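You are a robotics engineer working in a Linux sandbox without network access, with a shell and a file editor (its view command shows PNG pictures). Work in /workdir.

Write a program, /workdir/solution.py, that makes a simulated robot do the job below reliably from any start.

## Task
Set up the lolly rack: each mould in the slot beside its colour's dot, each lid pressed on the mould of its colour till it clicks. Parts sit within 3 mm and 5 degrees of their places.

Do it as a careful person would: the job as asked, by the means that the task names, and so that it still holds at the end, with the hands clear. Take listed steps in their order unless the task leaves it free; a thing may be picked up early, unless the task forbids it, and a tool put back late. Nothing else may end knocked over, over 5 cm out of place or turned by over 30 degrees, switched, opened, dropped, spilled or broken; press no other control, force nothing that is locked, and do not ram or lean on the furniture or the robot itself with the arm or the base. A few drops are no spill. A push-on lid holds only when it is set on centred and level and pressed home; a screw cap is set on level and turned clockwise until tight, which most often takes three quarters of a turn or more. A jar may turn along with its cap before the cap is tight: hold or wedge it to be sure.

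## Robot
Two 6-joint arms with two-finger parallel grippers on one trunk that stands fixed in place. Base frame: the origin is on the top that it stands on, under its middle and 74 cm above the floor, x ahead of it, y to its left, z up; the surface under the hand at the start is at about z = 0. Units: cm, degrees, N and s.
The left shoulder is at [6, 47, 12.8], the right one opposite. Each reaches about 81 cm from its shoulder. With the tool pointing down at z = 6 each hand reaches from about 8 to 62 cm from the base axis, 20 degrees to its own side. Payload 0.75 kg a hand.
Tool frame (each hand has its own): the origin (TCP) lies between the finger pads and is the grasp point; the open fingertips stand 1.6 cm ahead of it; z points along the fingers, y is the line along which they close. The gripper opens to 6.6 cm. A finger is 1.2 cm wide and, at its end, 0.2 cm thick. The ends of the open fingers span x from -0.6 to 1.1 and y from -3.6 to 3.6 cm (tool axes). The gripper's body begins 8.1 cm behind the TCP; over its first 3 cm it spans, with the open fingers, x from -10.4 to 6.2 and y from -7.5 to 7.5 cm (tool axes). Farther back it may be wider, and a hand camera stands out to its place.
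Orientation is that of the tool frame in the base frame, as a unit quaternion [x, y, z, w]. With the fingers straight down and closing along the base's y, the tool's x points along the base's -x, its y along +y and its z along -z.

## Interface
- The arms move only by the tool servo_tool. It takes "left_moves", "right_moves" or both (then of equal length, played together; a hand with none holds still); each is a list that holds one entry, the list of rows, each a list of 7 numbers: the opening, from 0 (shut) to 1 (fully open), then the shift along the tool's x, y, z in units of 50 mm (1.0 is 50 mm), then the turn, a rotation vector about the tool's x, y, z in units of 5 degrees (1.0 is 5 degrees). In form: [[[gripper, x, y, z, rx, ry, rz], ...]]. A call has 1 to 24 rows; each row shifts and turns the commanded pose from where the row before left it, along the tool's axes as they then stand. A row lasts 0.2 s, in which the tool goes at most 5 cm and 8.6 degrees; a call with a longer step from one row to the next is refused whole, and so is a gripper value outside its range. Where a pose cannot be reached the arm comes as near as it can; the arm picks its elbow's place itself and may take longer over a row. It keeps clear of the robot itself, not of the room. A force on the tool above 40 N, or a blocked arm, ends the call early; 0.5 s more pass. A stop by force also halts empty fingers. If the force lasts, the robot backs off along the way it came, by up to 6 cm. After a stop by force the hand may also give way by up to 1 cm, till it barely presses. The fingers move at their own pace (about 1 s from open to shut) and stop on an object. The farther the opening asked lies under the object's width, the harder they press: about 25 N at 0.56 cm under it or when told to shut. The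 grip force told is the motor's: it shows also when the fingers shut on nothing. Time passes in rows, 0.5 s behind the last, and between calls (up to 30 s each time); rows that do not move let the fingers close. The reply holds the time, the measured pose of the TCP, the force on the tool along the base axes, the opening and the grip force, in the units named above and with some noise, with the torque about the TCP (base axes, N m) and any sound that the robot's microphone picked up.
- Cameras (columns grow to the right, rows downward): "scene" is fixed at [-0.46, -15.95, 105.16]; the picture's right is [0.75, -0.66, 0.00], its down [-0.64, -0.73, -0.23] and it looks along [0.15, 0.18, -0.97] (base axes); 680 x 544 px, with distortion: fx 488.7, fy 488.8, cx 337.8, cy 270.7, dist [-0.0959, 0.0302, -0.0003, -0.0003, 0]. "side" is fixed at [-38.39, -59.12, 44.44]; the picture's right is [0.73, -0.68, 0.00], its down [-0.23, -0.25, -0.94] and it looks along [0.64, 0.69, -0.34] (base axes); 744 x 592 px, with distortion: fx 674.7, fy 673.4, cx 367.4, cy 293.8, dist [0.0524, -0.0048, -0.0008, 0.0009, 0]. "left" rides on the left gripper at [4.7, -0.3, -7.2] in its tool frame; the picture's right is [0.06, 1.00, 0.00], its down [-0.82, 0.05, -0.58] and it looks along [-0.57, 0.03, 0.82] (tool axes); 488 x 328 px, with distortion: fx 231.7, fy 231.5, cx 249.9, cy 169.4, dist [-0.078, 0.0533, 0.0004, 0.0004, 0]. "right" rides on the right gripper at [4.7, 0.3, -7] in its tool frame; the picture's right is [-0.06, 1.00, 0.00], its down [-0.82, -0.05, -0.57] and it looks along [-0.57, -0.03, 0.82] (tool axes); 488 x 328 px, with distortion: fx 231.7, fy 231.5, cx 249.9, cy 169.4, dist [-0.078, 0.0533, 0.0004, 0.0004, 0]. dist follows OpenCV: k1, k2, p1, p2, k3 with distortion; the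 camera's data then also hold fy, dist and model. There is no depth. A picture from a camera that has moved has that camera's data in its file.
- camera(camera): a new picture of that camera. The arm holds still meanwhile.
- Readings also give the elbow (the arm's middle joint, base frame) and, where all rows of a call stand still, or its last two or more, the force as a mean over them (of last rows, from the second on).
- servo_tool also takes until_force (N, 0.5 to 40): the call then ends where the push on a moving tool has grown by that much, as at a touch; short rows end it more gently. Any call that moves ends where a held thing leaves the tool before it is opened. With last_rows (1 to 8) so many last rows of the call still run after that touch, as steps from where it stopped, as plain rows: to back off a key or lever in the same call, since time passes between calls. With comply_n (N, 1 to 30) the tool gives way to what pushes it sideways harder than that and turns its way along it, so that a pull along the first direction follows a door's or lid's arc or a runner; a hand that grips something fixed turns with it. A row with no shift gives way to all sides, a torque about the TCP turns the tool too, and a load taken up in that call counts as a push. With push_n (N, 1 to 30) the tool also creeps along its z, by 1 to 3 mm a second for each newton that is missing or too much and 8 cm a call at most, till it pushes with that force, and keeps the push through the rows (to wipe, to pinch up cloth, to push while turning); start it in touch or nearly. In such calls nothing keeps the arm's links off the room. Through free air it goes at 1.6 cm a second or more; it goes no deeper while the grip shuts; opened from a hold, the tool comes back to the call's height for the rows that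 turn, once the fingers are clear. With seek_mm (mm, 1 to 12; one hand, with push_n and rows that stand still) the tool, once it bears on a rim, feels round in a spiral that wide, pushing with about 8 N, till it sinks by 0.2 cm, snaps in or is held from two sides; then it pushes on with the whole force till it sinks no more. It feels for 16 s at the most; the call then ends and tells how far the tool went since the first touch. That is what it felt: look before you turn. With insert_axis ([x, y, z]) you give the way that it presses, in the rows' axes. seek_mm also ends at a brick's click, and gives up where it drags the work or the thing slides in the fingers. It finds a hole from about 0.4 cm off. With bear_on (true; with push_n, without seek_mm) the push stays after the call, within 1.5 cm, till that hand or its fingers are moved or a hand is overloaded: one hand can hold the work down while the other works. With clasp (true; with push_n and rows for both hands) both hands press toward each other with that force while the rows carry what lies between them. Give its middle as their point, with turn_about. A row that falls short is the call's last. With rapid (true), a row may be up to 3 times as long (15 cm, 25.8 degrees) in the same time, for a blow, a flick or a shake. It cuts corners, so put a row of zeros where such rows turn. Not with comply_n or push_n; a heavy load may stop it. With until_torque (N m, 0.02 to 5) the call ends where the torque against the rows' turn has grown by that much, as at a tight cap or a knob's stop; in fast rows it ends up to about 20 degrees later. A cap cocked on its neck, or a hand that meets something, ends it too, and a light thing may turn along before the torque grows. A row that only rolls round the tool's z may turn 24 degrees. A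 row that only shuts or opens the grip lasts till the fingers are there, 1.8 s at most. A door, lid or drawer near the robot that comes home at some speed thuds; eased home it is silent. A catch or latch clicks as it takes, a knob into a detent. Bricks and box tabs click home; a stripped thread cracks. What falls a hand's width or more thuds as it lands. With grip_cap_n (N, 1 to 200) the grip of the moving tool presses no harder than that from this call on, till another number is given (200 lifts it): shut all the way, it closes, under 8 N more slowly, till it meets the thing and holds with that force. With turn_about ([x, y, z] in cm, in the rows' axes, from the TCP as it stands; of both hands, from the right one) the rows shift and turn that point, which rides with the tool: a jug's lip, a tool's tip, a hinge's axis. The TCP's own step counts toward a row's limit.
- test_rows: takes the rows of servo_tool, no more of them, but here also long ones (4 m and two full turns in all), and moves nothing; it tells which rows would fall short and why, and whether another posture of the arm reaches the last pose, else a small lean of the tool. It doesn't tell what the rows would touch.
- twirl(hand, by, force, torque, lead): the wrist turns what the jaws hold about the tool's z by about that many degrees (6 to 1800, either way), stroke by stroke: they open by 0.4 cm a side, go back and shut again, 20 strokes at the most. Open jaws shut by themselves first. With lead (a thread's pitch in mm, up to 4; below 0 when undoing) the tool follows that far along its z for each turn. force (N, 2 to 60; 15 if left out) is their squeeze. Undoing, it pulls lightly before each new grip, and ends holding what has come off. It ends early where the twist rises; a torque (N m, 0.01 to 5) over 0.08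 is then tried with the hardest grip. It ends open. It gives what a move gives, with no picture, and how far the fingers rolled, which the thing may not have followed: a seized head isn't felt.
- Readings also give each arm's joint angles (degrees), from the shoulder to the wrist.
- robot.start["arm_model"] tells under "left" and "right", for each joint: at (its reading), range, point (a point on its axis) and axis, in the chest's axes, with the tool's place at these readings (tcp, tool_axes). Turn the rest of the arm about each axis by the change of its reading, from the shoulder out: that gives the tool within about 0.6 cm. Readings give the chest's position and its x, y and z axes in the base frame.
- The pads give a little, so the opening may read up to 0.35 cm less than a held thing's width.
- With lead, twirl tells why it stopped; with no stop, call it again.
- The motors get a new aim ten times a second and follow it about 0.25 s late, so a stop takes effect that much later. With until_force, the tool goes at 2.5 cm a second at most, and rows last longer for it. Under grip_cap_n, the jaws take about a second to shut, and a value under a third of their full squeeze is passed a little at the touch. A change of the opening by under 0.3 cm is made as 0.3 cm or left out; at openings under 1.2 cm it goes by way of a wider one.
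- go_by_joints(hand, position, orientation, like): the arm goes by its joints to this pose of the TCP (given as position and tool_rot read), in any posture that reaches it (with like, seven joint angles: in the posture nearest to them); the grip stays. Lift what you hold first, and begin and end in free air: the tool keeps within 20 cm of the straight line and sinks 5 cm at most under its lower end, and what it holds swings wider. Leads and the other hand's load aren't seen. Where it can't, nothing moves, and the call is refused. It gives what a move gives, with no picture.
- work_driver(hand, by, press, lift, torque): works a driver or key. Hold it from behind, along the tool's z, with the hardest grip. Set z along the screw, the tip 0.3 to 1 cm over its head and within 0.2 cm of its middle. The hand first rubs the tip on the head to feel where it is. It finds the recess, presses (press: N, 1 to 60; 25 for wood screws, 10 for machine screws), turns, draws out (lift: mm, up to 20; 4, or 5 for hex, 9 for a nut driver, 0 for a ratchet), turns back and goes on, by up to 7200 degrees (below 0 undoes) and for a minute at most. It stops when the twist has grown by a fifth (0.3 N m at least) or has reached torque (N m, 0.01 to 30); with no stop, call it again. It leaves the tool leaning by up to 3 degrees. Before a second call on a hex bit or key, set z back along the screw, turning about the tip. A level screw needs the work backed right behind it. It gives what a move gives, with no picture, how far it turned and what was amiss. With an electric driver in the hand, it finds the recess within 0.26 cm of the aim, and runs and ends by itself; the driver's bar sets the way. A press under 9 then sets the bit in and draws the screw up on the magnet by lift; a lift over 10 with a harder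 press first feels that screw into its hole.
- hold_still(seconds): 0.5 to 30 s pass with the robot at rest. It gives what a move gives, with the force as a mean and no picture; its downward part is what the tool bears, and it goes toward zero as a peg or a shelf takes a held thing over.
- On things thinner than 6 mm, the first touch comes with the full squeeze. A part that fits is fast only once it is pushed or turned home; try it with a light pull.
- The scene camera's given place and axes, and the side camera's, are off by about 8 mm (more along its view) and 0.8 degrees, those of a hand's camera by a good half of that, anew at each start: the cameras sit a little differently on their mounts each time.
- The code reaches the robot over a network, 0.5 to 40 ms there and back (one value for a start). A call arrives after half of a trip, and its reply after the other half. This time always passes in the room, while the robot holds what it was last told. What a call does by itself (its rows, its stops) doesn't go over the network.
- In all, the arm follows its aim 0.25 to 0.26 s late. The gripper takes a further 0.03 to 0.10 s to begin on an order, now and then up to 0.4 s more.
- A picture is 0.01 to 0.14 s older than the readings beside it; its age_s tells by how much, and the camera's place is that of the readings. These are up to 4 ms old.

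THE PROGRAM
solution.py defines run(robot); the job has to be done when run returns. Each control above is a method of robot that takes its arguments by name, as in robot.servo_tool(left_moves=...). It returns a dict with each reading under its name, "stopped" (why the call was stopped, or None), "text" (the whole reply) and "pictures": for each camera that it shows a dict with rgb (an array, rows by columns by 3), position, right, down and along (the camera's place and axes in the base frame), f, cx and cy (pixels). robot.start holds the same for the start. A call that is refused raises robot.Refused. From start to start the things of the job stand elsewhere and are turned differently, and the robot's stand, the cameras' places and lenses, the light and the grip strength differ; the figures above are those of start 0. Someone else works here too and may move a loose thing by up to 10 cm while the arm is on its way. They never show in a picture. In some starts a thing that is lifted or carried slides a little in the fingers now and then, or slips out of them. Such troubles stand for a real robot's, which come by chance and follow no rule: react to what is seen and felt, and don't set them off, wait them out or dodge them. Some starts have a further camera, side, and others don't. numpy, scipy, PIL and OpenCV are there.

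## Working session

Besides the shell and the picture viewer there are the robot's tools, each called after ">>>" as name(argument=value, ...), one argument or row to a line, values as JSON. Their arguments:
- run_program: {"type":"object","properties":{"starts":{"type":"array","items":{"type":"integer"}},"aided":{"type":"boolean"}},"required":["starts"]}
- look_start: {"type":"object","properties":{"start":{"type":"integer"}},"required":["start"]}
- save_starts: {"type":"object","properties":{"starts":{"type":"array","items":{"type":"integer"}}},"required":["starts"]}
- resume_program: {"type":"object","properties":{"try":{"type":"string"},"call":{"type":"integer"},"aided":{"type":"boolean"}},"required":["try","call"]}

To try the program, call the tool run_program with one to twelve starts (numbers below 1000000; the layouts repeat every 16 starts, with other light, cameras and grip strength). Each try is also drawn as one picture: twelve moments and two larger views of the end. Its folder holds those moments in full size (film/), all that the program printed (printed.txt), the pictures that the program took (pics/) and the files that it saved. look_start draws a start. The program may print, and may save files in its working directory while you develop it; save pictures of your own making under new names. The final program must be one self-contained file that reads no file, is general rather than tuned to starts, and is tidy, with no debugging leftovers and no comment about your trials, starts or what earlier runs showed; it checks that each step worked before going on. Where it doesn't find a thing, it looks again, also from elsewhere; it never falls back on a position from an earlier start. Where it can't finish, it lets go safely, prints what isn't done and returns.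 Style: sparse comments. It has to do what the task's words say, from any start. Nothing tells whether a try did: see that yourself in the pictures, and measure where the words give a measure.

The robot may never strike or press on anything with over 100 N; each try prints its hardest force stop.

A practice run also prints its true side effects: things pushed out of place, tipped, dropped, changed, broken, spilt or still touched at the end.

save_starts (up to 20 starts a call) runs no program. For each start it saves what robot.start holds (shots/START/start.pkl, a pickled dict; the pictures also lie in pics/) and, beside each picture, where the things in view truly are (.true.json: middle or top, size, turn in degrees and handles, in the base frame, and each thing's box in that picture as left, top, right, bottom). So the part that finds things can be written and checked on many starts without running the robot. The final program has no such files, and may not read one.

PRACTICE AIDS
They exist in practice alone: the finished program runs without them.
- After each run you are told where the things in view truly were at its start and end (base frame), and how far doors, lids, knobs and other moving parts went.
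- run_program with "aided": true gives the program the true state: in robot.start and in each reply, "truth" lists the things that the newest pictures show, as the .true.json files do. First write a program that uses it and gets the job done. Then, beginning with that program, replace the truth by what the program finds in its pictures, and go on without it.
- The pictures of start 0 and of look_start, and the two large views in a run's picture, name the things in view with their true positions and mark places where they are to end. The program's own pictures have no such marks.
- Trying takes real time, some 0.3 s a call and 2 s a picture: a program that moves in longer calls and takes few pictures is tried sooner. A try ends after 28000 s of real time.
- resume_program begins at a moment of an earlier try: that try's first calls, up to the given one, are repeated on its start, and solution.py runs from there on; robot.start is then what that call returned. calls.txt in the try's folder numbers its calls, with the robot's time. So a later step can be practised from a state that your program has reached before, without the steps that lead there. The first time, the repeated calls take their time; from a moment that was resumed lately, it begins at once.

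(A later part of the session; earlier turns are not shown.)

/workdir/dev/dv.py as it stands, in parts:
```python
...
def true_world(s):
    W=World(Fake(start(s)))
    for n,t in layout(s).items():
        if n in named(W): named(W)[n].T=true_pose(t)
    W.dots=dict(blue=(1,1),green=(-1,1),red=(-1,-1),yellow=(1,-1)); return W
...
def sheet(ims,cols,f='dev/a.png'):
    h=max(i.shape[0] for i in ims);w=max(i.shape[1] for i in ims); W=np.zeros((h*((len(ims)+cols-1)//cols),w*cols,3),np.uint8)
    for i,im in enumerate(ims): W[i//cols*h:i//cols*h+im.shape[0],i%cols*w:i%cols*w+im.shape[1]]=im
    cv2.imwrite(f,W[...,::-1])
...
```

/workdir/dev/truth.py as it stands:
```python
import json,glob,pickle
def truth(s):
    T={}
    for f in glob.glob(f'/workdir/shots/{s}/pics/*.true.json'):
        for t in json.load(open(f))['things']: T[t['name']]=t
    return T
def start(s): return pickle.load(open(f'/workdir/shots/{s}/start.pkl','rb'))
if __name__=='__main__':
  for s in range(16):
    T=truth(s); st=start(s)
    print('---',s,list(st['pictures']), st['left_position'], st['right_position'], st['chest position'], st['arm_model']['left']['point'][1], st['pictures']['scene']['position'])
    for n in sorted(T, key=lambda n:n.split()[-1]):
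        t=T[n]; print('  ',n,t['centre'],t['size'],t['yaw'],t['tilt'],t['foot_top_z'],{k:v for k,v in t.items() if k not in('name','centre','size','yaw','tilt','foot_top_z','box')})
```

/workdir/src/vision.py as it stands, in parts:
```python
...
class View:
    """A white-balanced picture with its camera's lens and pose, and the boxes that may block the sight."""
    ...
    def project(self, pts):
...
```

```bash
cd /workdir; cat src/kin.py src/vision.py src/calib.py
```

```text
from shapes import *


def tool_pose(reply, hand):
    return pose(Rotation.from_quat(reply[hand + "_tool_rot"]).as_matrix(), reply[hand + "_position"])


class Kinematics:
    """A six-joint arm with a spherical wrist. Joints, in degrees: heading, upper arm from the upright,
    elbow, forearm roll, wrist bend, tool spin. Only elbow-up postures with a bent wrist are used."""

    def __init__(self, start, hand):
        model, chest = start["arm_model"][hand], pose(np.array(start["chest axes"]).T, start["chest position"])
        at, limits = np.array(model["at"]), np.array(model["range"])
        points = apply(chest, model["point"])
        self.shoulder, elbow, wrist = points[1], points[3], points[5]
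        self.upper, self.fore = norm(elbow - self.shoulder), norm(wrist - elbow)
        self.hand = norm(apply(chest, model["tcp"]) - wrist)
        out = np.cross(chest[:3, :3] @ model["axis"][1], Z)
        upper, fore = (math.degrees(math.atan2(v @ out, v[2])) for v in (elbow - self.shoulder, wrist - elbow))
        self.limits = np.array([(-135, 135), limits[1] + upper - at[1], (8, limits[3][1] + fore - upper - at[3]),
                                (-140, 140), (14, limits[5][1]), limits[6]], float)
        self.base = placed(pose(p=self.shoulder * (1, 1, 0)), ARM_BASE)

    @staticmethod
    def link(heading, lean):
        """The axes of a link: under it, to its side and along it."""
        out = np.cos(heading) * X + np.sin(heading) * Y
        return (out * np.cos(lean) - Z * np.sin(lean), np.cos(heading) * Y - np.sin(heading) * X,
                out * np.sin(lean) + Z * np.cos(lean))

    def frames(self, q):
        """The poses of the upper arm, the forearm and the tool, and the axis of the wrist's bend."""
        heading, upper, bow, roll, bend, spin = np.moveaxis(np.radians(q), -1, 0)[..., None]
        first = pose(np.stack(self.link(heading, upper), -1), self.shoulder)
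        under, side, along = self.link(heading, upper + bow)
        elbow = self.shoulder + self.upper * first[..., :3, 2]
        pin = side * np.cos(roll) - under * np.sin(roll)
        toward = under * np.cos(roll) + side * np.sin(roll)
        z = along * np.cos(bend) + toward * np.sin(bend)
        across = toward * np.cos(bend) - along * np.sin(bend)
        axes = np.stack([across * np.cos(spin) + pin * np.sin(spin), pin * np.cos(spin) - across * np.sin(spin), z], -1)
        return (first, pose(np.stack([under, side, along], -1), elbow),
                pose(axes, elbow + self.fore * along + self.hand * z), pin)

    def forward(self, q):
        return self.frames(q)[2]

    def levers(self, q, point, force):
        """The torque about each joint of a force at a point of the tool."""
        first, second, T, pin = self.frames(q)
        wrist = T[:3, 3] - self.hand * T[:3, 2]
        origins = np.array([self.shoulder, self.shoulder, second[:3, 3], wrist, wrist, wrist])
        axes = np.array([Z, first[:3, 1], first[:3, 1], second[:3, 2], pin, T[:3, 2]])
        return (np.cross(apply(T, point) - origins, force) * axes).sum(1)

    def load(self, q):
        """The lever of the hand's weight about each joint, in units of 40 cm."""
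        return self.levers(q, -8 * Z, -Z) / 40

    def joints(self, T):
        """The posture for a tool pose, whatever the limits; stretched out where the pose is too far."""
        z = T[..., :3, 2]
        w = T[..., :3, 3] - self.hand * z - self.shoulder
        d = np.clip(norm(w), 1.0, self.upper + self.fore - 1e-6)
        heading, slope = np.arctan2(w[..., 1], w[..., 0]), np.arctan2(norm(w[..., :2]), w[..., 2])
        upper = slope - np.arccos((self.upper ** 2 + d * d - self.fore ** 2) / (2 * self.upper * d))
        fore = slope + np.arccos((self.fore ** 2 + d * d - self.upper ** 2) / (2 * self.fore * d))
        under, side, along = self.link(heading[..., None], fore[..., None])
        roll = np.arctan2((z * side).sum(-1), (z * under).sum(-1))
        pin = side * np.cos(roll)[..., None] - under * np.sin(roll)[..., None]
        spin = np.arctan2((pin * T[..., :3, 0]).sum(-1), (pin * T[..., :3, 1]).sum(-1))
        return np.degrees(np.stack([heading, upper, fore - upper, roll, np.radians(between(z, along)), spin], -1))

    def room(self, q):
        """Degrees left to the nearest limit; a wrist that nears the shoulder's axis counts as one."""
        out = self.upper * np.sin(np.radians(q[..., 1])) + self.fore * np.sin(np.radians(q[..., 1] + q[..., 2]))
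        return np.minimum(np.minimum(q - self.limits[:, 0], self.limits[:, 1] - q).min(-1), 3 * (out - 6))

    def strain(self, T):
        """A cost for poses near the limits, infinite for those too near."""
        q = self.joints(T)
        room = self.room(q)
        return np.where(room > 6, 2 * ramp(room, 22, 6) ** 2 + (q[..., 3] / 120) ** 2 + (q[..., 5] / 220) ** 2, np.inf)
from kin import *


# Pictures and the fitting of shapes to them.

TINTS = {"red": (0, 11, 17, 0.30, 0.50), "yellow": (47, 9, 13, 0.36, 0.56), "green": (132, 24, 36, 0.18, 0.36),
         "blue": (222, 14, 24, 0.25, 0.45), "wood": (27, 8, 12, 0.2, 0.32)}


def sample(image, uv, outside=None):
    uv = np.asarray(uv, np.float32)
    border = {"borderMode": cv2.BORDER_REPLICATE} if outside is None else {"borderValue": outside}
    if uv.ndim == 2:
        return sample(image, uv[None], outside)[0] if len(uv) else np.zeros(0)
    return cv2.remap(image, uv[..., 0], uv[..., 1], cv2.INTER_LINEAR, **border)


def fill(mask, outlines, grow=0):
    """Paints the convex hulls of sets of pixels."""
    for uv in outlines:
        hull = cv2.convexHull(np.rint(np.clip(uv, -3000, 3000) * 4).astype(np.int32))
        cv2.fillConvexPoly(mask, hull, 1, shift=2)
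        if grow:
            cv2.polylines(mask, [hull], True, 1, 2 * grow, shift=2)
    return mask


class View:
    """A white-balanced picture with its camera's lens and pose, and the boxes that may block the sight."""

    def __init__(self, name, data):
        self.name = name
        rgb = np.asarray(data["rgb"])[:, :, :3].astype(np.float32)
        self.size = np.array(rgb.shape[1::-1])
        some = rgb[::4, ::4].reshape(-1, 3)
        grey = some[(some.max(1) > 45) & (some.max(1) < 245) & (np.ptp(some, axis=1) < 0.3 * some.max(1))]
        if len(grey) > 200:
            rgb /= np.median(grey / grey.mean(1, keepdims=True), axis=0) ** np.float32(0.7)
        self.rgb = rgb
        self.hue, self.saturation, self.value = cv2.split(cv2.cvtColor(cv2.GaussianBlur(rgb, (0, 0), 0.6), cv2.COLOR_RGB2HSV))
        self.light, self.white = np.log(self.value + 5), np.log(rgb.min(2) + 60)
        self.tints = {}
        self.f = np.array([data["f"], data.get("fy", data["f"])], float)
        self.c = np.array([data["cx"], data["cy"]], float)
        self.dist = np.array(data.get("dist", np.zeros(5)), float)
        u, _, vt = np.linalg.svd(np.array([data["right"], data["down"], data["along"]], float).T)
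        self.T = self.given = pose(u @ vt, data["position"])
        self.blockers = TABLE

    @property
    def eye(self):
        return self.T[:3, 3]

    def tint(self, colour, faint=False):
        """How surely each pixel has that colour, from 0 to 1; with faint, a pale sheen of it counts too."""
        if colour not in self.tints:
            hue, near, far, pale, full = TINTS[colour]
            alike = ramp(np.abs((self.hue - hue + 180) % 360 - 180), far, near)
            sure = alike * ramp(self.saturation, pale, full) * ramp(self.saturation * self.value, 6, 13)
            self.tints[colour] = sure, 0.6 * sure + 0.4 * alike * ramp(self.saturation * self.value / (self.value + 15), 0.02, 0.16)
        return self.tints[colour][faint]

    def local(self, pts):
        return (pts - self.eye) @ self.T[:3, :3]

    def scale(self, point):
        """Pixels per cm there."""
        return self.f[0] / max(self.local(point)[2], 3)

    def project(self, pts):
        cam = self.local(pts)
        n = cam[..., :2] / np.maximum(cam[..., 2:], 0.3)
        x, y = n[..., 0], n[..., 1]
        k1, k2, p1, p2, k3 = self.dist
        r2 = np.minimum(x * x + y * y, 1.9)
        bent = n * (1 + r2 * (k1 + r2 * (k2 + r2 * k3)))[..., None]
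        bent[..., 0] += 2 * p1 * x * y + p2 * (r2 + 2 * x * x)
        bent[..., 1] += 2 * p2 * x * y + p1 * (r2 + 2 * y * y)
        return bent * self.f + self.c

    def ray(self, uv):
        K = np.array([[self.f[0], 0, self.c[0]], [0, self.f[1], self.c[1]], [0, 0, 1]])
        return unit(self.T[:3, :3] @ np.append(cv2.undistortPoints(np.array([[uv]], float), K, self.dist), 1))

    def on_plane(self, uv, z):
        d = self.ray(uv)
        return self.eye + d * (z - self.eye[2]) / min(d[2], -1e-3)

    def within(self, uv, border=3):
        return ((uv > border) & (uv < self.size - 1 - border)).all(-1)

    def shows(self, pts):
        return self.within(self.project(pts)) & (self.local(pts)[:, 2] > 1) & ~hidden(self.eye, pts, self.blockers)

    def mask(self, pieces, grow=0):
        ahead = [p for p in pieces if self.local(p)[:, 2].max() > 0.5]
        return fill(np.zeros(self.size[::-1], np.uint8), [self.project(p) for p in ahead], grow) > 0


def along_loop(view, loop, spacing):
    """Points along a closed line in space, their pixels and outward normals in the picture."""
    uv = view.project(loop)
    step = np.roll(uv, -1, 0) - uv
    length = np.minimum(norm(step), 600) + 1e-9
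    ends = np.cumsum(length)
    s = np.arange(spacing / 2, ends[-1], spacing)
    i = np.searchsorted(ends, s)
    t = 1 - (ends[i] - s) / length[i]
    far = np.maximum(view.local(loop)[:, 2], 0.3)
    t = t * far[i] / (t * far[i] + (1 - t) * np.roll(far, -1)[i])
    pts = loop[i] + t[:, None] * (np.roll(loop, -1, 0) - loop)[i]
    sense = np.sign(np.sum(uv[:, 0] * step[:, 1] - uv[:, 1] * step[:, 0]))
    return pts, view.project(pts), sense * unit(step[i, ::-1] * (1, -1))


def inside(polygon, uv):
    edge, to = np.roll(polygon, -1, 0) - polygon, uv[:, None] - polygon
    side = edge[:, 0] * to[..., 1] - edge[:, 1] * to[..., 0]
    return (side >= 0).all(1) | (side <= 0).all(1)


def outline(view, pieces, spacing):
    """Points on the silhouette of a union of convex pieces."""
    loops = [p[cv2.convexHull(view.project(p).astype(np.float32), returnPoints=False)[:, 0]] for p in pieces]
    hulls = [view.project(loop) for loop in loops]
    found = []
    for k, loop in enumerate(loops):
        pts, uv, normals = along_loop(view, loop, spacing)
        keep = np.ones(len(pts), bool)
        for hull in hulls[:k] + hulls[k + 1:]:
            keep &= ~inside(hull, uv + 2 * normals)
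        found.append((pts[keep], uv[keep], normals[keep]))
    return [np.vstack(column) for column in zip(*found)]


def find_edges(view, image, pts, uv, normals, reach, least):
    """Looks along each normal for where the image falls. Gives the points that have such an edge, the normals,
    the edges' distances in pixels, their weights, and how many points were looked at."""
    keep = view.shows(pts) & view.within(uv, reach / 2 + 3)
    pts, uv, normals = pts[keep], uv[keep], normals[keep]
    if not len(pts):
        return pts, normals, np.zeros(0), np.zeros(0), 0
    t = np.arange(-reach - 3, reach + 3.1, 0.5)
    across = uv[:, None] + t[None, :, None] * normals[:, None]
    total = np.cumsum(sample(image, across), axis=1)
    k = np.arange(6, len(t) - 6)
    fall = (total[:, k - 1] - total[:, k - 5] - total[:, k + 4] + total[:, k]) / 4
    best = np.argmax(fall * (1 - 0.35 * np.abs(t[k]) / reach), axis=1)
    rows = np.arange(len(pts))
    strength, best = fall[rows, best], best + 6
    near = sample(view.rgb, across)[rows[:, None], best[:, None] + np.arange(-5, 6)]
    change = near[:, 0] + near[:, 1] - near[:, -1] - near[:, -2]
    slope = np.maximum(np.einsum("ijk,ik->ij", near[:, :-2] - near[:, 2:], change), 0) ** 2
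    distance = t[best] + slope @ np.arange(-2, 2.1, 0.5) / (slope.sum(1) + 1e-6)
    good = strength > least
    return pts[good], normals[good], distance[good], np.minimum(strength[good] / (2.5 * least), 1), len(pts)


def rack_lines(view, T):
    """The rack top's edges with the normals pointing away from the white."""
    circle = ring(DOT_RADIUS, DOT_RADIUS, 0, DOT_RADIUS)
    loops = [(ring(10.5, 6.5, 0), 1, 1.0)]
    for sx, sy in QUADRANTS:
        loops += [(ring(*SLOT_HALF, 0) + (sx * SLOT[0], sy * SLOT[1], 0), -1, 1.0),
                  (circle + (sx * DOT[0], sy * DOT[1], 0), -1, 0.6)]
    spacing = np.clip(0.5 * view.scale(T[:3, 3]), 2.5, 8)
    found = []
    for loop, sense, share in loops:
        pts, uv, normals = along_loop(view, apply(T, loop), spacing * share)
        found.append((pts, uv, normals * sense))
    return [np.vstack(column) for column in zip(*found)]


def edges_of(view, shape, colour, T, reach):
    if shape is RACK:
        return find_edges(view, view.white, *rack_lines(view, T), reach, 0.05)
    spacing = np.clip((0.6 if shape is HOLDER else 0.25) * view.scale(T[:3, 3]), 2, 8 if shape is HOLDER else 5)
    found = [find_edges(view, view.tint(colour, reach <= 5), *outline(view, shape.at(T), spacing), reach, 0.1)]
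    if shape is MOULD and spacing > 2.5 and reach <= 5 and between(T[:3, 2], view.eye - T[:3, 3]) < 60:
        pts, uv, normals = along_loop(view, apply(T, MOUTH), spacing)
        found.append(find_edges(view, view.light, pts, uv, -normals, reach, 0.12))
        pts, uv, normals = along_loop(view, apply(T, MOULD_FLOOR), spacing)
        keep = inside(view.project(apply(T, MOUTH)), uv + (reach + 2) * normals)
        found.append(find_edges(view, view.light, pts[keep], uv[keep], -normals[keep], reach, 0.1))
    return [np.concatenate(column) for column in list(zip(*found))[:4]] + [sum(f[4] for f in found)]


class Fit:
    """Moves the pose T till the edges of its shape lie on those in the pictures. Holds the pose, what the
    pictures alone tell about it, and how many of its edges were found."""

    def __init__(self, views, shape, colour, T, prior, reaches=(10, 7, 5, 3, 2, 2), expected=None):
        expected, pull = T if expected is None else expected, np.linalg.inv(prior)
        for reach in reaches:
            rows, misses, weights, looked = [], [], [], 0
            for view in views:
                pts, normals, distance, weight, count = edges_of(view, shape, colour, T, reach)
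                uv = view.project(pts)
                slope = np.stack([((view.project(pts + 0.01 * e) - uv) * normals).sum(1) / 0.01 for e in (X, Y, Z)], 1)
                rows.append(np.hstack([slope, np.cross(pts - T[:3, 3], slope)]))
                misses.append(distance)
                weights.append(weight * min(1.0, 40 / max(len(pts), 1)))
                looked += count
            J, miss, weight = np.vstack(rows), np.concatenate(misses), np.concatenate(weights)
            step, back = np.zeros(6), offset(T, expected)
            for scale in (reach, reach / 2, reach / 4, reach / 4):
                w = weight / (1 + ((miss - J @ step) / scale) ** 2) / 0.5 ** 2
                self.information = J.T @ (J * w[:, None])
                step = np.linalg.solve(self.information + pull, J.T @ (w * miss) + pull @ back)
            T = nudged(T, step)
        self.T, self.matched = T, int((np.abs(miss - J @ step) < 1.0).sum())
        self.share = self.matched / max(looked, 1)


def slid(view, shape, colour, T, most):
    """T moved across the view, by up to so many cm, to where its lines best meet edges."""
    if shape is RACK:
        (pts, uv, normals), image, cap = rack_lines(view, T), view.white, 0.4
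    else:
        (pts, uv, normals), image, cap = outline(view, shape.at(T), 3.0), view.tint(colour), 1.0
    scale = view.scale(T[:3, 3])
    pixels = min(most * scale, 70)
    stride = max(1.5, pixels / 14)
    steps = np.arange(-pixels, pixels + 0.1, stride)
    shifts = np.stack(np.meshgrid(steps, steps), -1).reshape(-1, 2)
    keep = np.flatnonzero(view.shows(pts))
    keep = keep[::1 + len(keep) // 160]
    if len(keep) < 8:
        return T
    at, n = uv[keep] + shifts[:, None], normals[keep] * max(2.0, stride)
    score = (np.clip(sample(image, at - n) - sample(image, at + n), -cap / 2, cap) * view.within(at)).sum(1)
    return shifted(T, view.T[:3, :2] @ shifts[np.argmax(score * (1 - 0.15 * norm(shifts) / pixels))] / scale)
from vision import *


class Calibration:
    """A Kalman filter over what the readings leave out: each arm's joint offsets and sag, each camera's
    mount, and the place of the rack, which serves as the target."""

    JOINTS = np.radians([0.6, 1.0, 1.2, 2.2, 2.5, 2.2, 1.0, 1.0, 0.8])
    MOUNT = np.r_[[0.3] * 3, np.radians([0.3] * 3)]
    SCENE = np.r_[0.6, 0.6, 1.0, np.radians([0.6] * 3)]
    FIRST = {"left": 0, "right": 15, "scene": 30}
    TARGET = slice(36, 39)

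    def __init__(self, start):
        self.arms = {h: Kinematics(start, h) for h in HANDS}
        self.mounts = {h: inv(tool_pose(start, h)) @ View(h, start["pictures"][h]).given for h in HANDS}
        self.x = np.zeros(39)
        self.P = np.diag(np.r_[self.JOINTS, self.MOUNT, self.JOINTS, self.MOUNT, self.SCENE, 1, 1, 1] ** 2)

    def rack(self, x=None):
        x, y, yaw = (self.x if x is None else x)[self.TARGET]
        return flat(x, y, math.degrees(yaw), RACK_TOP)

    def set_rack(self, T, within):
        self.x[self.TARGET] = T[0, 3], T[1, 3], math.radians(yaw_of(T))
        self.P[self.TARGET, :] = self.P[:, self.TARGET] = 0
        self.P[self.TARGET, self.TARGET] = np.diag([within, within, within / 15]) ** 2

    def let_rack_drift(self, by):
        self.P[self.TARGET, self.TARGET] += np.diag([by, by, by / 10]) ** 2

    def slack(self, hand, q, x):
        """True less read joint angles."""
        own = x[self.FIRST[hand]:][:9]
        return np.degrees(own[:6] + self.arms[hand].load(q) * (0, own[6], own[7], own[8], own[8], 0))

    def true(self, hand, read, x=None):
        q = self.arms[hand].joints(read)
        return self.arms[hand].forward(q + self.slack(hand, q, self.x if x is None else x))

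    def reading(self, hand, q):
        """The joint readings at which the arm truly has the posture q."""
        return q - self.slack(hand, q, self.x)

    def mount(self, hand, x=None):
        return nudged(self.mounts[hand], (self.x if x is None else x)[self.FIRST[hand] + 9:][:6])

    def camera(self, view, x=None):
        x = self.x if x is None else x
        if view.name == "scene":
            return nudged(view.given, x[30:36])
        return self.true(view.name, view.given @ inv(self.mounts[view.name]), x) @ self.mount(view.name, x)

    def expect(self, view):
        """Where the rack should appear in the view, the slopes of that pose, and its covariance."""
        def predict(x):
            return view.T @ inv(self.camera(view, x)) @ self.rack(x)
        H, now, first = np.zeros((6, len(self.x))), predict(self.x), self.FIRST[view.name]
        for i in [*range(first, first + (6 if view.name == "scene" else 15)), 36, 37, 38]:
            H[:, i] = offset(now, predict(self.x + 1e-4 * np.eye(len(self.x))[i])) / 1e-4
        return now, H, H @ self.P @ H.T

    def see_rack(self, view, found):
        """Takes in a fit of the rack, unless it is too far from what is believed."""
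        expected, H, S = self.expect(view)
        S = S + np.linalg.inv(found.information + np.linalg.inv(spread(5, 20))) + spread(0.1, 0.2)
        miss = offset(expected, found.T)
        if miss @ np.linalg.solve(S, miss) > 30:
            return False
        K = self.P @ H.T @ np.linalg.inv(S)
        self.x, self.P = self.x + K @ miss, self.P - K @ S @ K.T
        return True
```

```bash
cd /workdir; cat src/arm.py src/world.py
```

```text
from calib import *


class Arm:
    """Moves one arm in terms of its true posture, making up for the sag and the friction of its joints."""

    GIVE = np.array([0.15, 0.17, 0.15, 0.45, 0.48, 0.5]) / 100  # degrees for each N cm on a joint

    def __init__(self, robot, calibration, hand):
        self.robot, self.calibration, self.hand = robot, calibration, hand
        self.kin = calibration.arms[hand]
        self.reply = robot.start
        self.command, self.synced = tool_pose(robot.start, hand), False
        self.opening = self.width
        self.part = self.grasp = self.grip = None
        self.heard = ""
        # For each joint, command less reading = lag . (direction, direction * load, load, 1).
        self.lag = np.array([(0.2, 0, 0, 0), (0.5, 0.55, -1.1, 0), (0.35, 0.15, -0.4, 0),
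                             (0.25, 0, 0, 0), (0.33, 0, 0, 0), (0.35, 0, 0, 0)], float)
        self.doubt = np.array([np.diag([0.15, s, 2 * s, 0.15]) ** 2 for s in (0.01, 0.2, 0.15, 0.2, 0.2, 0.01)])
        self.trim = np.zeros(6)

    @property
    def width(self):
        return self.reply[self.hand + "_grip_width"]

    @property
    def force(self):
        return np.array(self.reply.get(self.hand + "_mean force", self.reply[self.hand + "_ft_force"]))

    @property
    def T(self):
        return self.calibration.true(self.hand, tool_pose(self.reply, self.hand))

    @property
    def q(self):
        return self.kin.joints(self.T)

    def terms(self, q, direction):
        load = self.kin.load(q)
        return np.stack([direction, direction * np.abs(load), load, np.ones(6)], 1)

    def aim(self, q, direction, bent=0.0):
        """The commanded pose that brings the arm to the true posture q, its joints turning in these directions."""
        q = self.calibration.reading(self.hand, q)
        return self.kin.forward(q + (self.lag * self.terms(q, direction)).sum(1) + self.trim + bent)

    def learn(self, direction, moved):
        read = self.kin.joints(tool_pose(self.reply, self.hand))
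        terms, seen = self.terms(read, direction), self.kin.joints(self.command) - read
        for j in np.flatnonzero(moved & (np.abs(seen) < 4)):
            gain = self.doubt[j] @ terms[j] / (terms[j] @ self.doubt[j] @ terms[j] + 0.2 ** 2)
            self.lag[j] += gain * (seen[j] - self.lag[j] @ terms[j])
            self.doubt[j] -= 0.9 * np.outer(gain, terms[j] @ self.doubt[j])

    def play(self, poses):
        """Sends commanded poses as rows."""
        steps = [self.command]
        for T in poses:
            far, turned = gap(steps[-1], T)
            steps += list(line(steps[-1], T, max(1, math.ceil(max(far / 4.8, turned / 8.3)))))
        for first in range(1, len(steps), 24):
            rows = []
            for T in steps[first:first + 24]:
                step = inv(self.command) @ T
                rows.append([min(1.0, max(0.0, self.opening / WIDEST)), *map(float, step[:3, 3] / 5),
                             *map(float, np.degrees(rotvec(step[:3, :3])) / 5)])
                self.command = T
            self.reply = self.robot.servo_tool(**{self.hand + "_moves": [rows]})
            self.heard += "".join(row for row in self.reply["text"].splitlines() if row.startswith("heard"))
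            if self.reply["stopped"]:
                self.trim = np.zeros(6)
                self.command, self.synced = self.aim(self.q, np.zeros(6)), False
                raise Trouble("the %s arm was stopped: %s" % (self.hand, self.reply["stopped"]))

    def sync(self):
        """After a stop the robot's own command is unknown; an absolute move to where the hand is restores it."""
        if self.synced:
            return
        T = self.aim(self.q, np.zeros(6))
        try:
            self.reply = self.robot.go_by_joints(
                hand=self.hand, position=[float(v) for v in T[:3, 3]], like=self.reply[self.hand + "_joint angles"],
                orientation=[float(v) for v in Rotation.from_matrix(T[:3, :3]).as_quat()])
        except self.robot.Refused:
            return
        self.command, self.synced = T, not self.reply["stopped"]

    def follow(self, path, pace=3.5, halt=True):
        """Goes through true postures, straight in the joints between them, by at most pace cm a row."""
        points, directions, last = [], [], self.q
        for q in path:
            far, turned = gap(self.kin.forward(last), self.kin.forward(q))
            count = max(1, math.ceil(max(far / pace, turned / (2 * pace), np.abs(q - last).max() / (2 * pace + 1))))
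            rest = halt and q is not path[-1]
            points += [last + (q - last) * (i + 1) / count for i in range(count)] + [q] * rest
            directions += [np.clip((q - last) / count / 0.12, -1, 1)] * (count + rest)
            last = q
        self.trim = np.zeros(6)
        self.play([self.aim(q, d) for q, d in zip(points, directions)])
        if self.synced and len(points) > 4:
            steady = np.abs(np.sum(directions[-4:], 0)) > 3.9
            self.learn(directions[-1], steady & (np.abs(points[-1] - points[-5]) > 1.5))

    def straight(self, T, pace=1.0):
        far, turned = gap(self.T, T)
        path = self.kin.joints(line(self.T, T, max(1, math.ceil(max(far / pace, turned / (3 * pace))))))
        if self.kin.room(path).min() < -1 or np.abs(np.diff([self.q, *path], axis=0)).max() > 40:
            raise Trouble("the %s arm cannot go straight there" % self.hand)
        self.follow(list(path), 2 * pace, halt=False)

    def settle(self, T, within=0.08, tries=5, along=Z):
        """Nudges the joints till the tool is at T; an error along the given direction counts less."""
        q = self.kin.joints(T)
        for left in range(tries, -1, -1):
            d = offset(T, self.T)
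            d[:3] -= 0.5 * along * (d[:3] @ along)
            if not left or (norm(d[:3]) < within and norm(d[3:]) < 0.06 * within + 0.002):
                return norm(d[:3])
            miss = q - self.q
            if left < tries:
                self.trim = np.clip(self.trim + 0.6 * miss, -1.2, 1.2)
            pulse = self.aim(q, np.where(np.abs(miss) > 0.06, np.sign(miss), 0))
            self.play([pulse, pulse, self.aim(q, np.zeros(6))])

    def lean(self, T, point, newtons):
        """Holds the tool at T while that point of it pushes down with about this force."""
        q = self.kin.joints(T)
        bent = self.GIVE * self.kin.levers(q, point, -newtons * Z)
        self.play([self.aim(q, np.zeros(6), bent)] * 4)

    def set_jaws(self, opening):
        if abs(opening - self.opening) > 0.15:
            self.opening = opening
            self.play([self.command])
        return self.width
from arm import *


class Thing:
    def __init__(self, shape, colour=None):
        self.shape, self.colour = shape, colour
        self.T = self.arm = None
        self.home = self.clicked = False
        self.setbacks = 0

    def __str__(self):
        return "%s %s" % (self.colour, self.shape.name)

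    @property
    def middle(self):
        return apply(self.T, self.shape.middle)

    @property
    def boxes(self):
        return placed(self.T, self.shape.boxes)


class World:
    """Where the arms and the things are believed to be."""

    def __init__(self, robot):
        self.calibration = Calibration(robot.start)
        self.arms = {h: Arm(robot, self.calibration, h) for h in HANDS}
        self.rack, self.holder, self.leaflet = Thing(RACK), Thing(HOLDER, "wood"), Thing(LEAFLET)
        self.moulds, self.lids = ({c: Thing(shape, c) for c in COLOURS} for shape in (MOULD, LID))
        self.parts = [*self.moulds.values(), *self.lids.values()]
        self.dots = {}

    def seat(self, colour, rack=None):
        sx, sy = self.dots[colour]
        return (self.rack.T if rack is None else rack) @ pose(p=(sx * SLOT[0], sy * SLOT[1], COLLAR))

    def twin(self, part):
        return (self.lids if part.shape is MOULD else self.moulds)[part.colour]

    def things(self):
        """All whose place is known; what is held or home moves with its hand or the rack."""
        for part in self.parts:
            if part.arm:
                part.T = part.arm.T @ part.arm.grip
            elif part.home:
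                part.T = self.seat(part.colour)
        return [t for t in (self.rack, self.holder, self.leaflet, *self.parts) if t.T is not None]

    def hand_boxes(self, arm, without=()):
        """The boxes of a hand and its load, in the tool frame."""
        if arm.part and arm.part not in without:
            return np.vstack([gripper(arm.width), placed(arm.grip, arm.part.shape.boxes)])
        return gripper(arm.width)

    def arm_boxes(self, arm, q, hand):
        upper, fore, tool, _ = arm.kin.frames(q)
        return np.concatenate([placed(upper, UPPER_ARM), placed(fore, FOREARM), placed(tool, hand)], -3)

    def boxes(self, without=(), arms=()):
        """What stands about, and these arms as they are now."""
        return np.vstack([TABLE, TRUNK, *(t.boxes for t in self.things() if t not in without and not t.arm),
                          *(self.arm_boxes(arm, arm.q, self.hand_boxes(arm, without)) for arm in arms)])

    def gauge(self, arm, hand, around, most=4.0):
        """A function that tells how far the arm, with these boxes for its hand, keeps clear in given postures."""
        bases = np.vstack([a.kin.base for a in self.arms.values()])

        def free(q):
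            boxes = self.arm_boxes(arm, q, hand)
            least = np.minimum(clearance(boxes, around, most), clearance(boxes[..., 2:, :, :], bases, most))
            camera = boxes[..., 2 + 2 * len(FINGER) + 2, :, :].reshape(-1, 4, 4)
            own = [separation(camera, boxes[..., k, :, :].reshape(-1, 4, 4)).reshape(least.shape) for k in (0, 1)]
            return np.minimum(least, 2 * np.minimum(*own))
        return free
```

```bash
cd /workdir; cat src/plan.py dev/dv.py dev/pl1.py
```

```text
from world import *

LEVERS = np.radians([55, 60, 45, 20, 28, 12])  # about how far the hand goes for a degree of each joint
HOVER = {MOULD: MOULD_HEIGHT - COLLAR + 1.4, LID: STICK_END + 1.2}
HANDOVER, SET_DOWN = 3.0, 3.2


class Planner:
    """Finds free paths, places to look from, and the grasps and changes of grasp that bring a part home."""

    def __init__(self, world):
        self.world = world
        self.random = np.random.default_rng(1)
        self.air = pose(Rotation.random(5000, 2).as_matrix(), self.random.uniform((16, -24, 17), (42, 24, 30), (5000, 3)))
        spots = np.array([flat(*v) for v in self.random.uniform((12, -36, 0), (46, 36, 360), (2500, 3))])
        self.places = {(MOULD, False): spots @ RESTS[MOULD][0][0], (LID, False): spots @ RESTS[LID][0][0],
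                       (MOULD, True): self.air, (LID, True): self.air}
        self.efforts = {}

    def route(self, arm, goal, margin, without=()):
        """Postures that lead to the goal and keep the margin, but near an end that has less; or None."""
        world, kin = self.world, arm.kin
        free = world.gauge(arm, world.hand_boxes(arm), world.boxes(without, [world.arms[OTHER[arm.hand]]]), margin + 0.5)
        ends = np.array([arm.q, goal])
        tools, spare, room = kin.forward(ends), free(ends), min(3, kin.room(ends).min() - 0.5)

        def fine(qs):
            far, turned = gap(kin.forward(qs)[:, None], tools)
            needed = np.minimum(margin, (spare - 0.2 + 0.3 * np.maximum(far + turned / 6 - 4, 0)).min(1))
            return (free(qs) >= needed) & (kin.room(qs) > room)

        middle = line(*tools, 2)[0]
        near = [backed(T, d) for T in tools for d in (4, 9)] + [shifted(T, d * Z) for T in (*tools, middle) for d in (3, 6, 10, 16)]
        scattered = ends[0] + self.random.uniform(-0.1, 1.1, (150, 6)) * (ends[1] - ends[0]) \
            + self.random.normal(0, 1, (150, 6)) * (14, 14, 16, 20, 20, 20) - (0, 10, 0, 0, 0, 0)
        nodes = np.clip(np.vstack([kin.joints(np.array(near)), scattered]), kin.limits[:, 0] + 7, kin.limits[:, 1] - 7)
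        nodes = np.vstack([ends, nodes[fine(nodes)][:70]])
        length = np.abs(nodes[:, None] - nodes) @ LEVERS
        heap, paths = [(0.0, 0.0, 0, ())], {}
        for _ in range(300):
            while heap and heap[0][2] in paths:
                heapq.heappop(heap)
            if not heap:
                break
            _, cost, node, before = heapq.heappop(heap)
            if before and not fine(np.linspace(nodes[before[-1]], nodes[node], 2 + int(length[before[-1], node] / 2))).all():
                continue
            paths[node] = before + (node,)
            if node == 1:
                return [nodes[i] for i in paths[1][1:]]
            for after, step in enumerate(length[node] + 8):
                heapq.heappush(heap, (cost + step + 1.3 * length[after, 1], cost + step, after, paths[node]))
        return None

    def sights(self, arm, target, distance, axes, margin, angle=21.0):
        """Of tool poses with these axes, those from which the camera sees the target clearly, and their strains."""
        spot = self.world.calibration.mount(arm.hand)[:3, 3] + distance * turn(Y, -angle)[:, 2]
        poses = pose(axes, target - axes @ spot)
        strain = arm.kin.strain(poses)
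        around = self.world.boxes(arms=[self.world.arms[OTHER[arm.hand]]])
        ok = np.isfinite(strain)
        if ok.any():
            ok[ok] = self.world.gauge(arm, gripper(WIDEST), around, margin + 0.5)(arm.kin.joints(poses[ok])) >= margin
        return poses[ok], strain[ok]

    def vantage(self, arm, part, distance, like, margin):
        """A tool pose, turned little from the given one, for a look at a thing."""
        turns = unit(self.random.normal(size=(160, 3))) * np.radians(np.linspace(0, 75, 160))[:, None]
        poses, strain = self.sights(arm, part.middle, distance, Rotation.from_rotvec(turns).as_matrix() @ like[:3, :3], margin)
        if not len(poses):
            return None
        eyes = (poses @ self.world.calibration.mount(arm.hand))[:, :3, 3]
        around, points = self.world.boxes([part], [self.world.arms[OTHER[arm.hand]]]), apply(part.T, part.shape.points[::5])
        blocked = np.array([hidden(eye, points, around).mean() for eye in eyes])
        return poses[np.argmin(gap(poses, like)[1] / 8 + strain + 8 * blocked)]

    def effort(self, arm, poses):
        """The strain of going straight through tool poses that lie along the first axis."""
        jump = np.abs(np.diff(arm.kin.joints(poses), axis=0)).max((0, -1))
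        return np.where(jump < 45, arm.kin.strain(poses).mean(0) + ramp(poses[0, ..., 2, 2], -0.6, 0.4) ** 2 * 2, np.inf)

    def squeeze(self, arm, hand, poses, around, least=0.12):
        """A cost for tight places along tool poses, infinite for too tight ones."""
        spare = self.world.gauge(arm, hand, around, 1.5)(arm.kin.joints(poses)).min()
        return 2.5 * ramp(spare, 1.2, 0) ** 2 if spare > least else math.inf

    def lift_needed(self, part):
        fixtures = [t for t in (self.world.rack, self.world.holder) if t.T is not None]
        tops = [t.T[2, 3] for t in fixtures if clearance(part.boxes, t.boxes) < (0.5 if part.T[2, 2] > 0.8 else -0.5)]
        return max([2.5] + [top + 1 - apply(part.T, part.shape.vertices)[:, 2].min() for top in tops])

    def pick_cost(self, arm, part, grasp, around, lift):
        way = part.T @ grasp.way_in()
        up = np.array([shifted(way[0], d * lift * Z) for d in (0, 0.5, 1)])
        cost = self.effort(arm, np.vstack([way[::-1], up[1:]])) + 0.8 * (between(way[0, :3, 2], -Z) / 45) ** 2
        if cost < math.inf and way[0, 2, 2] < -0.4:
            cost += self.squeeze(arm, gripper(grasp.opening), way, around)
            return cost if cost == math.inf else cost + 0.3 * self.squeeze(arm, gripper(grasp.width), up[1:], around)
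        return math.inf

    def fit_cost(self, arm, part, grasp):
        """The cost of bringing a part home from this grasp, and whether to give it a half turn for that."""
        tilt = between(grasp.T[:3, 2], -Z)
        if not grasp.head or tilt > 50:
            return math.inf, False
        options = []
        for flipped in (False, True):
            T = self.world.seat(part.colour) @ (HALF_TURN if flipped else np.eye(4)) @ grasp.T
            way = np.array([shifted(T, d * Z) for d in (0.6 if part.shape is MOULD else 0.1, 4, HOVER[part.shape] + 0.5)])
            cost = self.effort(arm, way) + (tilt / 18) ** 2 + 0.3 * (grasp.across and part.shape is LID)
            if cost < math.inf:
                cost += self.squeeze(arm, gripper(grasp.opening), way, self.world.boxes([part, self.world.twin(part)]))
            options.append((cost, flipped))
        return min(options)

    def reach(self, arm, shape, grasp, in_air):
        """The effort of taking or leaving a part with this grasp at each of the places for a change of grasp."""
        key = arm.hand, grasp, in_air
        if key not in self.efforts:
            T = self.places[shape, in_air] @ grasp.T
            cost = self.effort(arm, np.array([T, backed(T, 9) if in_air else shifted(T, 9 * Z)]))
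            self.efforts[key] = cost + (T[:, 2, 3] / 30 if in_air else np.where(T[:, 2, 2] < -0.6, 2 + 2 * T[:, 2, 2], np.inf))
        return self.efforts[key]

    def change(self, part, giver, held, taker, grasp, in_air):
        """The cost and the part's pose for a change of grasp, from hand to hand or by way of the table."""
        world, shape = self.world, part.shape
        if in_air and min(clearance(placed(g.way_in(), gripper(g.opening)), placed(h.T, gripper(h.opening))).min()
                          for g, h in ((grasp, held), (held, grasp))) < 1.0:
            return math.inf, None
        costs = self.reach(giver, shape, held, in_air) + self.reach(taker, shape, grasp, in_air)
        order = np.argsort(costs)[:60]
        order = order[np.isfinite(costs[order])]
        if not len(order):
            return math.inf, None
        places, around = self.places[shape, in_air][order], world.boxes([part])
        ok = clearance(placed(places, shape.boxes), around[1:], 6) >= 5
        for arm, g in ((giver, held), (taker, grasp)):
            T = places @ g.T
            q = arm.kin.joints(np.array([T, backed(T, 9 if in_air else 4)]))
            ok &= world.gauge(arm, gripper(g.opening), around[0 if in_air else 1:])(q).min(0) >= 3
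            ok &= clearance(placed(T, gripper(g.opening)), TABLE) > 0.15
        for i in np.flatnonzero(ok)[:5]:
            giving = world.arm_boxes(giver, giver.kin.joints(places[i] @ held.T), gripper(held.opening))
            taking = taker.kin.joints(np.array([backed(places[i] @ grasp.T, d) for d in (0, 9)]))
            if not in_air or world.gauge(taker, gripper(grasp.opening), giving)(taking).min() > 0.9:
                return costs[order[i]], places[i]
        return math.inf, None

    def plan(self, part, taker=None):
        """The cheapest steps that bring the part home, each as (kind, arm, grasp, detail); or None."""
        arms, grasps = list(self.world.arms.values()), GRASPS[part.shape]
        fits = {(arm, g): self.fit_cost(arm, part, g) for arm in arms for g in grasps}
        if part.arm:
            fits[part.arm, part.arm.grasp] = self.fit_cost(part.arm, part, part.arm.grasp)
        best = {arm.hand: min(fits[arm, g][0] for g in grasps) for arm in arms}
        heap, seen, count = [], set(), itertools.count()

        def push(cost, steps, arm, g, kind):
            by_hand = 2 * HANDOVER + best[arm.hand] if g.head else HANDOVER + best[OTHER[arm.hand]]
            rest = min(fits[arm, g][0], 1.5 + min(by_hand, SET_DOWN + min(best.values()) + (part.shape is LID) * 6))
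            if cost + rest < math.inf:
                heapq.heappush(heap, (cost + rest, next(count), cost, steps, arm, g, kind))

        if part.arm:
            push(0, [("hold", part.arm, part.arm.grasp, None)], part.arm, part.arm.grasp, None)
        else:
            around, lift = self.world.boxes([part]), self.lift_needed(part)
            for arm, g in itertools.product([taker] if taker else arms, grasps):
                push(self.pick_cost(arm, part, g, around, lift), [("pick", arm, g, None)], arm, g, None)
        for _ in range(4000):
            if not heap:
                break
            _, _, cost, steps, arm, g, kind = heapq.heappop(heap)
            if kind == "fit":
                return [s for s in steps if s[0] != "hold"] + [("fit", arm, g, fits[arm, g][1])]
            if (arm, g) in seen:
                continue
            if kind:
                extra, place = self.change(part, *steps[-1][1:3], arm, g, kind == "hand over")
                push(cost + extra, steps + [(kind, arm, g, place)], arm, g, None)
                continue
            seen.add((arm, g))
            if fits[arm, g][0] < math.inf:
                heapq.heappush(heap, (cost + fits[arm, g][0], next(count), cost, steps, arm, g, "fit"))
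            for other, h in itertools.product(arms, grasps):
                if other is not arm and h.head != g.head:
                    push(cost + HANDOVER + 1, steps, other, h, "hand over")
                push(cost + SET_DOWN + 1 + (part.shape is LID) * 6, steps, other, h, "set down")
        return None
import sys,pickle,json,time; sys.path[:0]=['/workdir/src','/workdir/dev']
from plan import *
from truth import truth,start
np.set_printoptions(suppress=True,linewidth=220,precision=2)
def true_pose(t):
    c=np.array(t['centre'],float); n=t['name']
    if n=='lolly rack': return flat(c[0],c[1],t['yaw'],8.2)
    if n=='lid holder': return flat(c[0],c[1],t['yaw']+90,6.8)
    if n=='leaflet': return flat(c[0],c[1],t['yaw']+90)@pose(p=(-9.65,0,0))
    R=turn(Z,t['yaw'])@turn(X,t['tilt']); sh=MOULD if 'mould' in n else LID
    return pose(R,c-R@sh.middle)
def named(W):
    d={'lolly rack':W.rack,'lid holder':W.holder,'leaflet':W.leaflet}; d.update({str(p):p for p in W.parts}); return d
def layout(s):
    T={}
    for k in [s%16+16*i for i in range(8)]:
        for n,t in truth(k).items(): T.setdefault(n,t)
    return T
class Fake:
    def __init__(s,st): s.start=st
def true_world(s):
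    W=World(Fake(start(s)))
    for n,t in layout(s).items():
        if n in named(W): named(W)[n].T=true_pose(t)
    W.dots=dict(blue=(1,1),green=(-1,1),red=(-1,-1),yellow=(1,-1)); return W
def draw(v,items,k=2):
    im=cv2.resize(np.clip(v.rgb*1.3,0,255).astype(np.uint8),None,fx=k,fy=k,interpolation=cv2.INTER_CUBIC)
    for parts in items:
        pts,uv,n=parts if isinstance(parts,tuple) else outline(v,parts,3)
        for p,s in zip(uv,v.shows(pts)):
            if abs(p).max()<2000: cv2.circle(im,tuple(((p+.5)*k-.5).round().astype(int)),0 if k<2 else 1,(255,0,255) if s else (0,255,255),-1)
    return im
def sheet(ims,cols,f='dev/a.png'):
    h=max(i.shape[0] for i in ims);w=max(i.shape[1] for i in ims); W=np.zeros((h*((len(ims)+cols-1)//cols),w*cols,3),np.uint8)
    for i,im in enumerate(ims): W[i//cols*h:i//cols*h+im.shape[0],i%cols*w:i%cols*w+im.shape[1]]=im
    cv2.imwrite(f,W[...,::-1])
def show(steps):
    if steps is None: return 'NONE'
    return ' > '.join('%s %s %s%s%d'%(k,a.hand[0].upper(),'H' if g.head else 'T','x' if g.across else 'y',g.pitch) if k!='fit' else 'fit' for k,a,g,d in steps)
from dv import *
for s in map(int,sys.argv[1:]):
    W=true_world(s); P=Planner(W); print('---',s,[n for n,t in named(W).items() if t.T is None])
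    for p in W.parts:
        if p.T is None: p.home=True; continue
        t=time.time(); st=P.plan(p); print('  ',str(p).ljust(13),p.middle[:2].round(),show(st),'%.1fs'%(time.time()-t)); p.home=True
```

```bash
cd /workdir; cat dev/truth.py dev/mont.py; ls shots/6 shots/6/pics; cat shots/6/pics/000_scene.true.json | head -c 2500; python3 - <<'E'
import sys; sys.path[:0]=['/workdir/dev']
from dv import *
ims=[]
for s in (6,7,9,13):
    st=start(s); v=View('scene',st['pictures']['scene']); W=true_world(s)
    c=v.project(np.array([l.middle for l in W.lids.values() if l.T is not None]).mean(0)).astype(int)
    im=np.clip(v.rgb*1.2,0,255).astype(np.uint8)
    im=cv2.copyMakeBorder(im,100,100,100,100,0)[c[1]+100-90:c[1]+100+90,c[0]+100-110:c[0]+100+110]
    ims.append(cv2.resize(im,None,fx=3,fy=3,interpolation=cv2.INTER_CUBIC))
sheet(ims,2)
E
```

```text
import json,glob,pickle
def truth(s):
    T={}
    for f in glob.glob(f'/workdir/shots/{s}/pics/*.true.json'):
        for t in json.load(open(f))['things']: T[t['name']]=t
    return T
def start(s): return pickle.load(open(f'/workdir/shots/{s}/start.pkl','rb'))
if __name__=='__main__':
  for s in range(16):
    T=truth(s); st=start(s)
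    print('---',s,list(st['pictures']), st['left_position'], st['right_position'], st['chest position'], st['arm_model']['left']['point'][1], st['pictures']['scene']['position'])
    for n in sorted(T, key=lambda n:n.split()[-1]):
        t=T[n]; print('  ',n,t['centre'],t['size'],t['yaw'],t['tilt'],t['foot_top_z'],{k:v for k,v in t.items() if k not in('name','centre','size','yaw','tilt','foot_top_z','box')})
import sys
from PIL import Image, ImageDraw
def mont(files,out,cols=3,k=1.0):
    ims=[Image.open(f).convert('RGB') for f in files]
    w=max(i.width for i in ims); h=max(i.height for i in ims)
    w=int(w*k);h=int(h*k)
    rows=(len(ims)+cols-1)//cols
    W=Image.new('RGB',(w*cols,h*rows))
    for i,im in enumerate(ims):
        im=im.resize((int(im.width*k),int(im.height*k)),Image.LANCZOS)
        ImageDraw.Draw(im).text((3,3),files[i].split('/')[-1],fill=(255,0,255))
        W.paste(im,((i%cols)*w,(i//cols)*h))
    W.save(out)
if __name__=='__main__':
    mont(sys.argv[4:],sys.argv[1],int(sys.argv[2]),float(sys.argv[3]))
shots/6:
pics
start.pkl

shots/6/pics:
000_left.json
000_left.png
000_left.true.json
000_right.json
000_right.png
000_right.true.json
000_scene.json
000_scene.png
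000_scene.true.json
000_side.json
000_side.png
000_side.true.json
{"time_s": 0.0, "things": [{"name": "lolly rack", "centre": [21.0, -6.9, 4.1], "size": [21.0, 13.0, 8.2], "yaw": 8.0, "tilt": 0, "foot_top_z": [0.0, 8.2], "box": [302, 240, 366, 338]}, {"name": "red mould", "centre": [34.6, 39.8, 4.4], "size": [5.4, 2.9, 8.8], "yaw": -38.0, "tilt": 0, "foot_top_z": [0.0, 8.8], "box": [137, 179, 166, 202]}, {"name": "yellow mould", "centre": [46.0, 10.8, 4.4], "size": [5.4, 2.9, 8.8], "yaw": -87.0, "tilt": 0, "foot_top_z": [0.0, 8.8], "box": [269, 158, 295, 182]}, {"name": "green mould", "centre": [23.0, 10.5, 4.4], "size": [5.4, 2.9, 8.8], "yaw": -61.0, "tilt": 0, "foot_top_z": [0.0, 8.8], "box": [247, 254, 275, 275]}, {"name": "blue mould", "centre": [33.2, 16.4, 4.4], "size": [5.4, 2.9, 8.8], "yaw": -94.0, "tilt": 0, "foot_top_z": [0.0, 8.8], "box": [232, 207, 261, 229]}, {"name": "red lid", "centre": [30.2, -35.8, 1.8], "size": [5.7, 3.2, 10.9], "yaw": -101.0, "tilt": 103, "foot_top_z": [-1.0, 4.5], "box": [466, 255, 474, 271]}, {"name": "yellow lid", "centre": [14.3, -20.5, 1.8], "size": [5.7, 3.2, 10.9], "yaw": -49.0, "tilt": 103, "foot_top_z": [-1.0, 4.5], "box": [374, 310, 401, 352]}, {"name": "green lid", "centre": [39.7, -33.6, 1.8], "size": [5.7, 3.2, 10.9], "yaw": -35.0, "tilt": 103, "foot_top_z": [-1.0, 4.5], "box": [445, 219, 478, 255]}, {"name": "blue lid", "centre": [24.7, -19.5, 1.8], "size": [5.7, 3.2, 10.9], "yaw": 49.0, "tilt": 103, "foot_top_z": [-1.0, 4.5], "box": [373, 270, 411, 300]}, {"name": "lid holder", "centre": [27.8, -28.7, 3.4], "size": [8.0, 23.6, 6.8], "yaw": -78.0, "tilt": 0, "foot_top_z": [0.0, 6.8], "box": [414, 226, 456, 331]}, {"name": "leaflet", "centre": [62.8, -4.5, 13.3], "size": [42.0, 19.3, 26.5], "yaw": -90.0, "tilt": 0, "foot_top_z":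 [0.0, 26.5], "box": [265, 28, 475, 179]}]}
```

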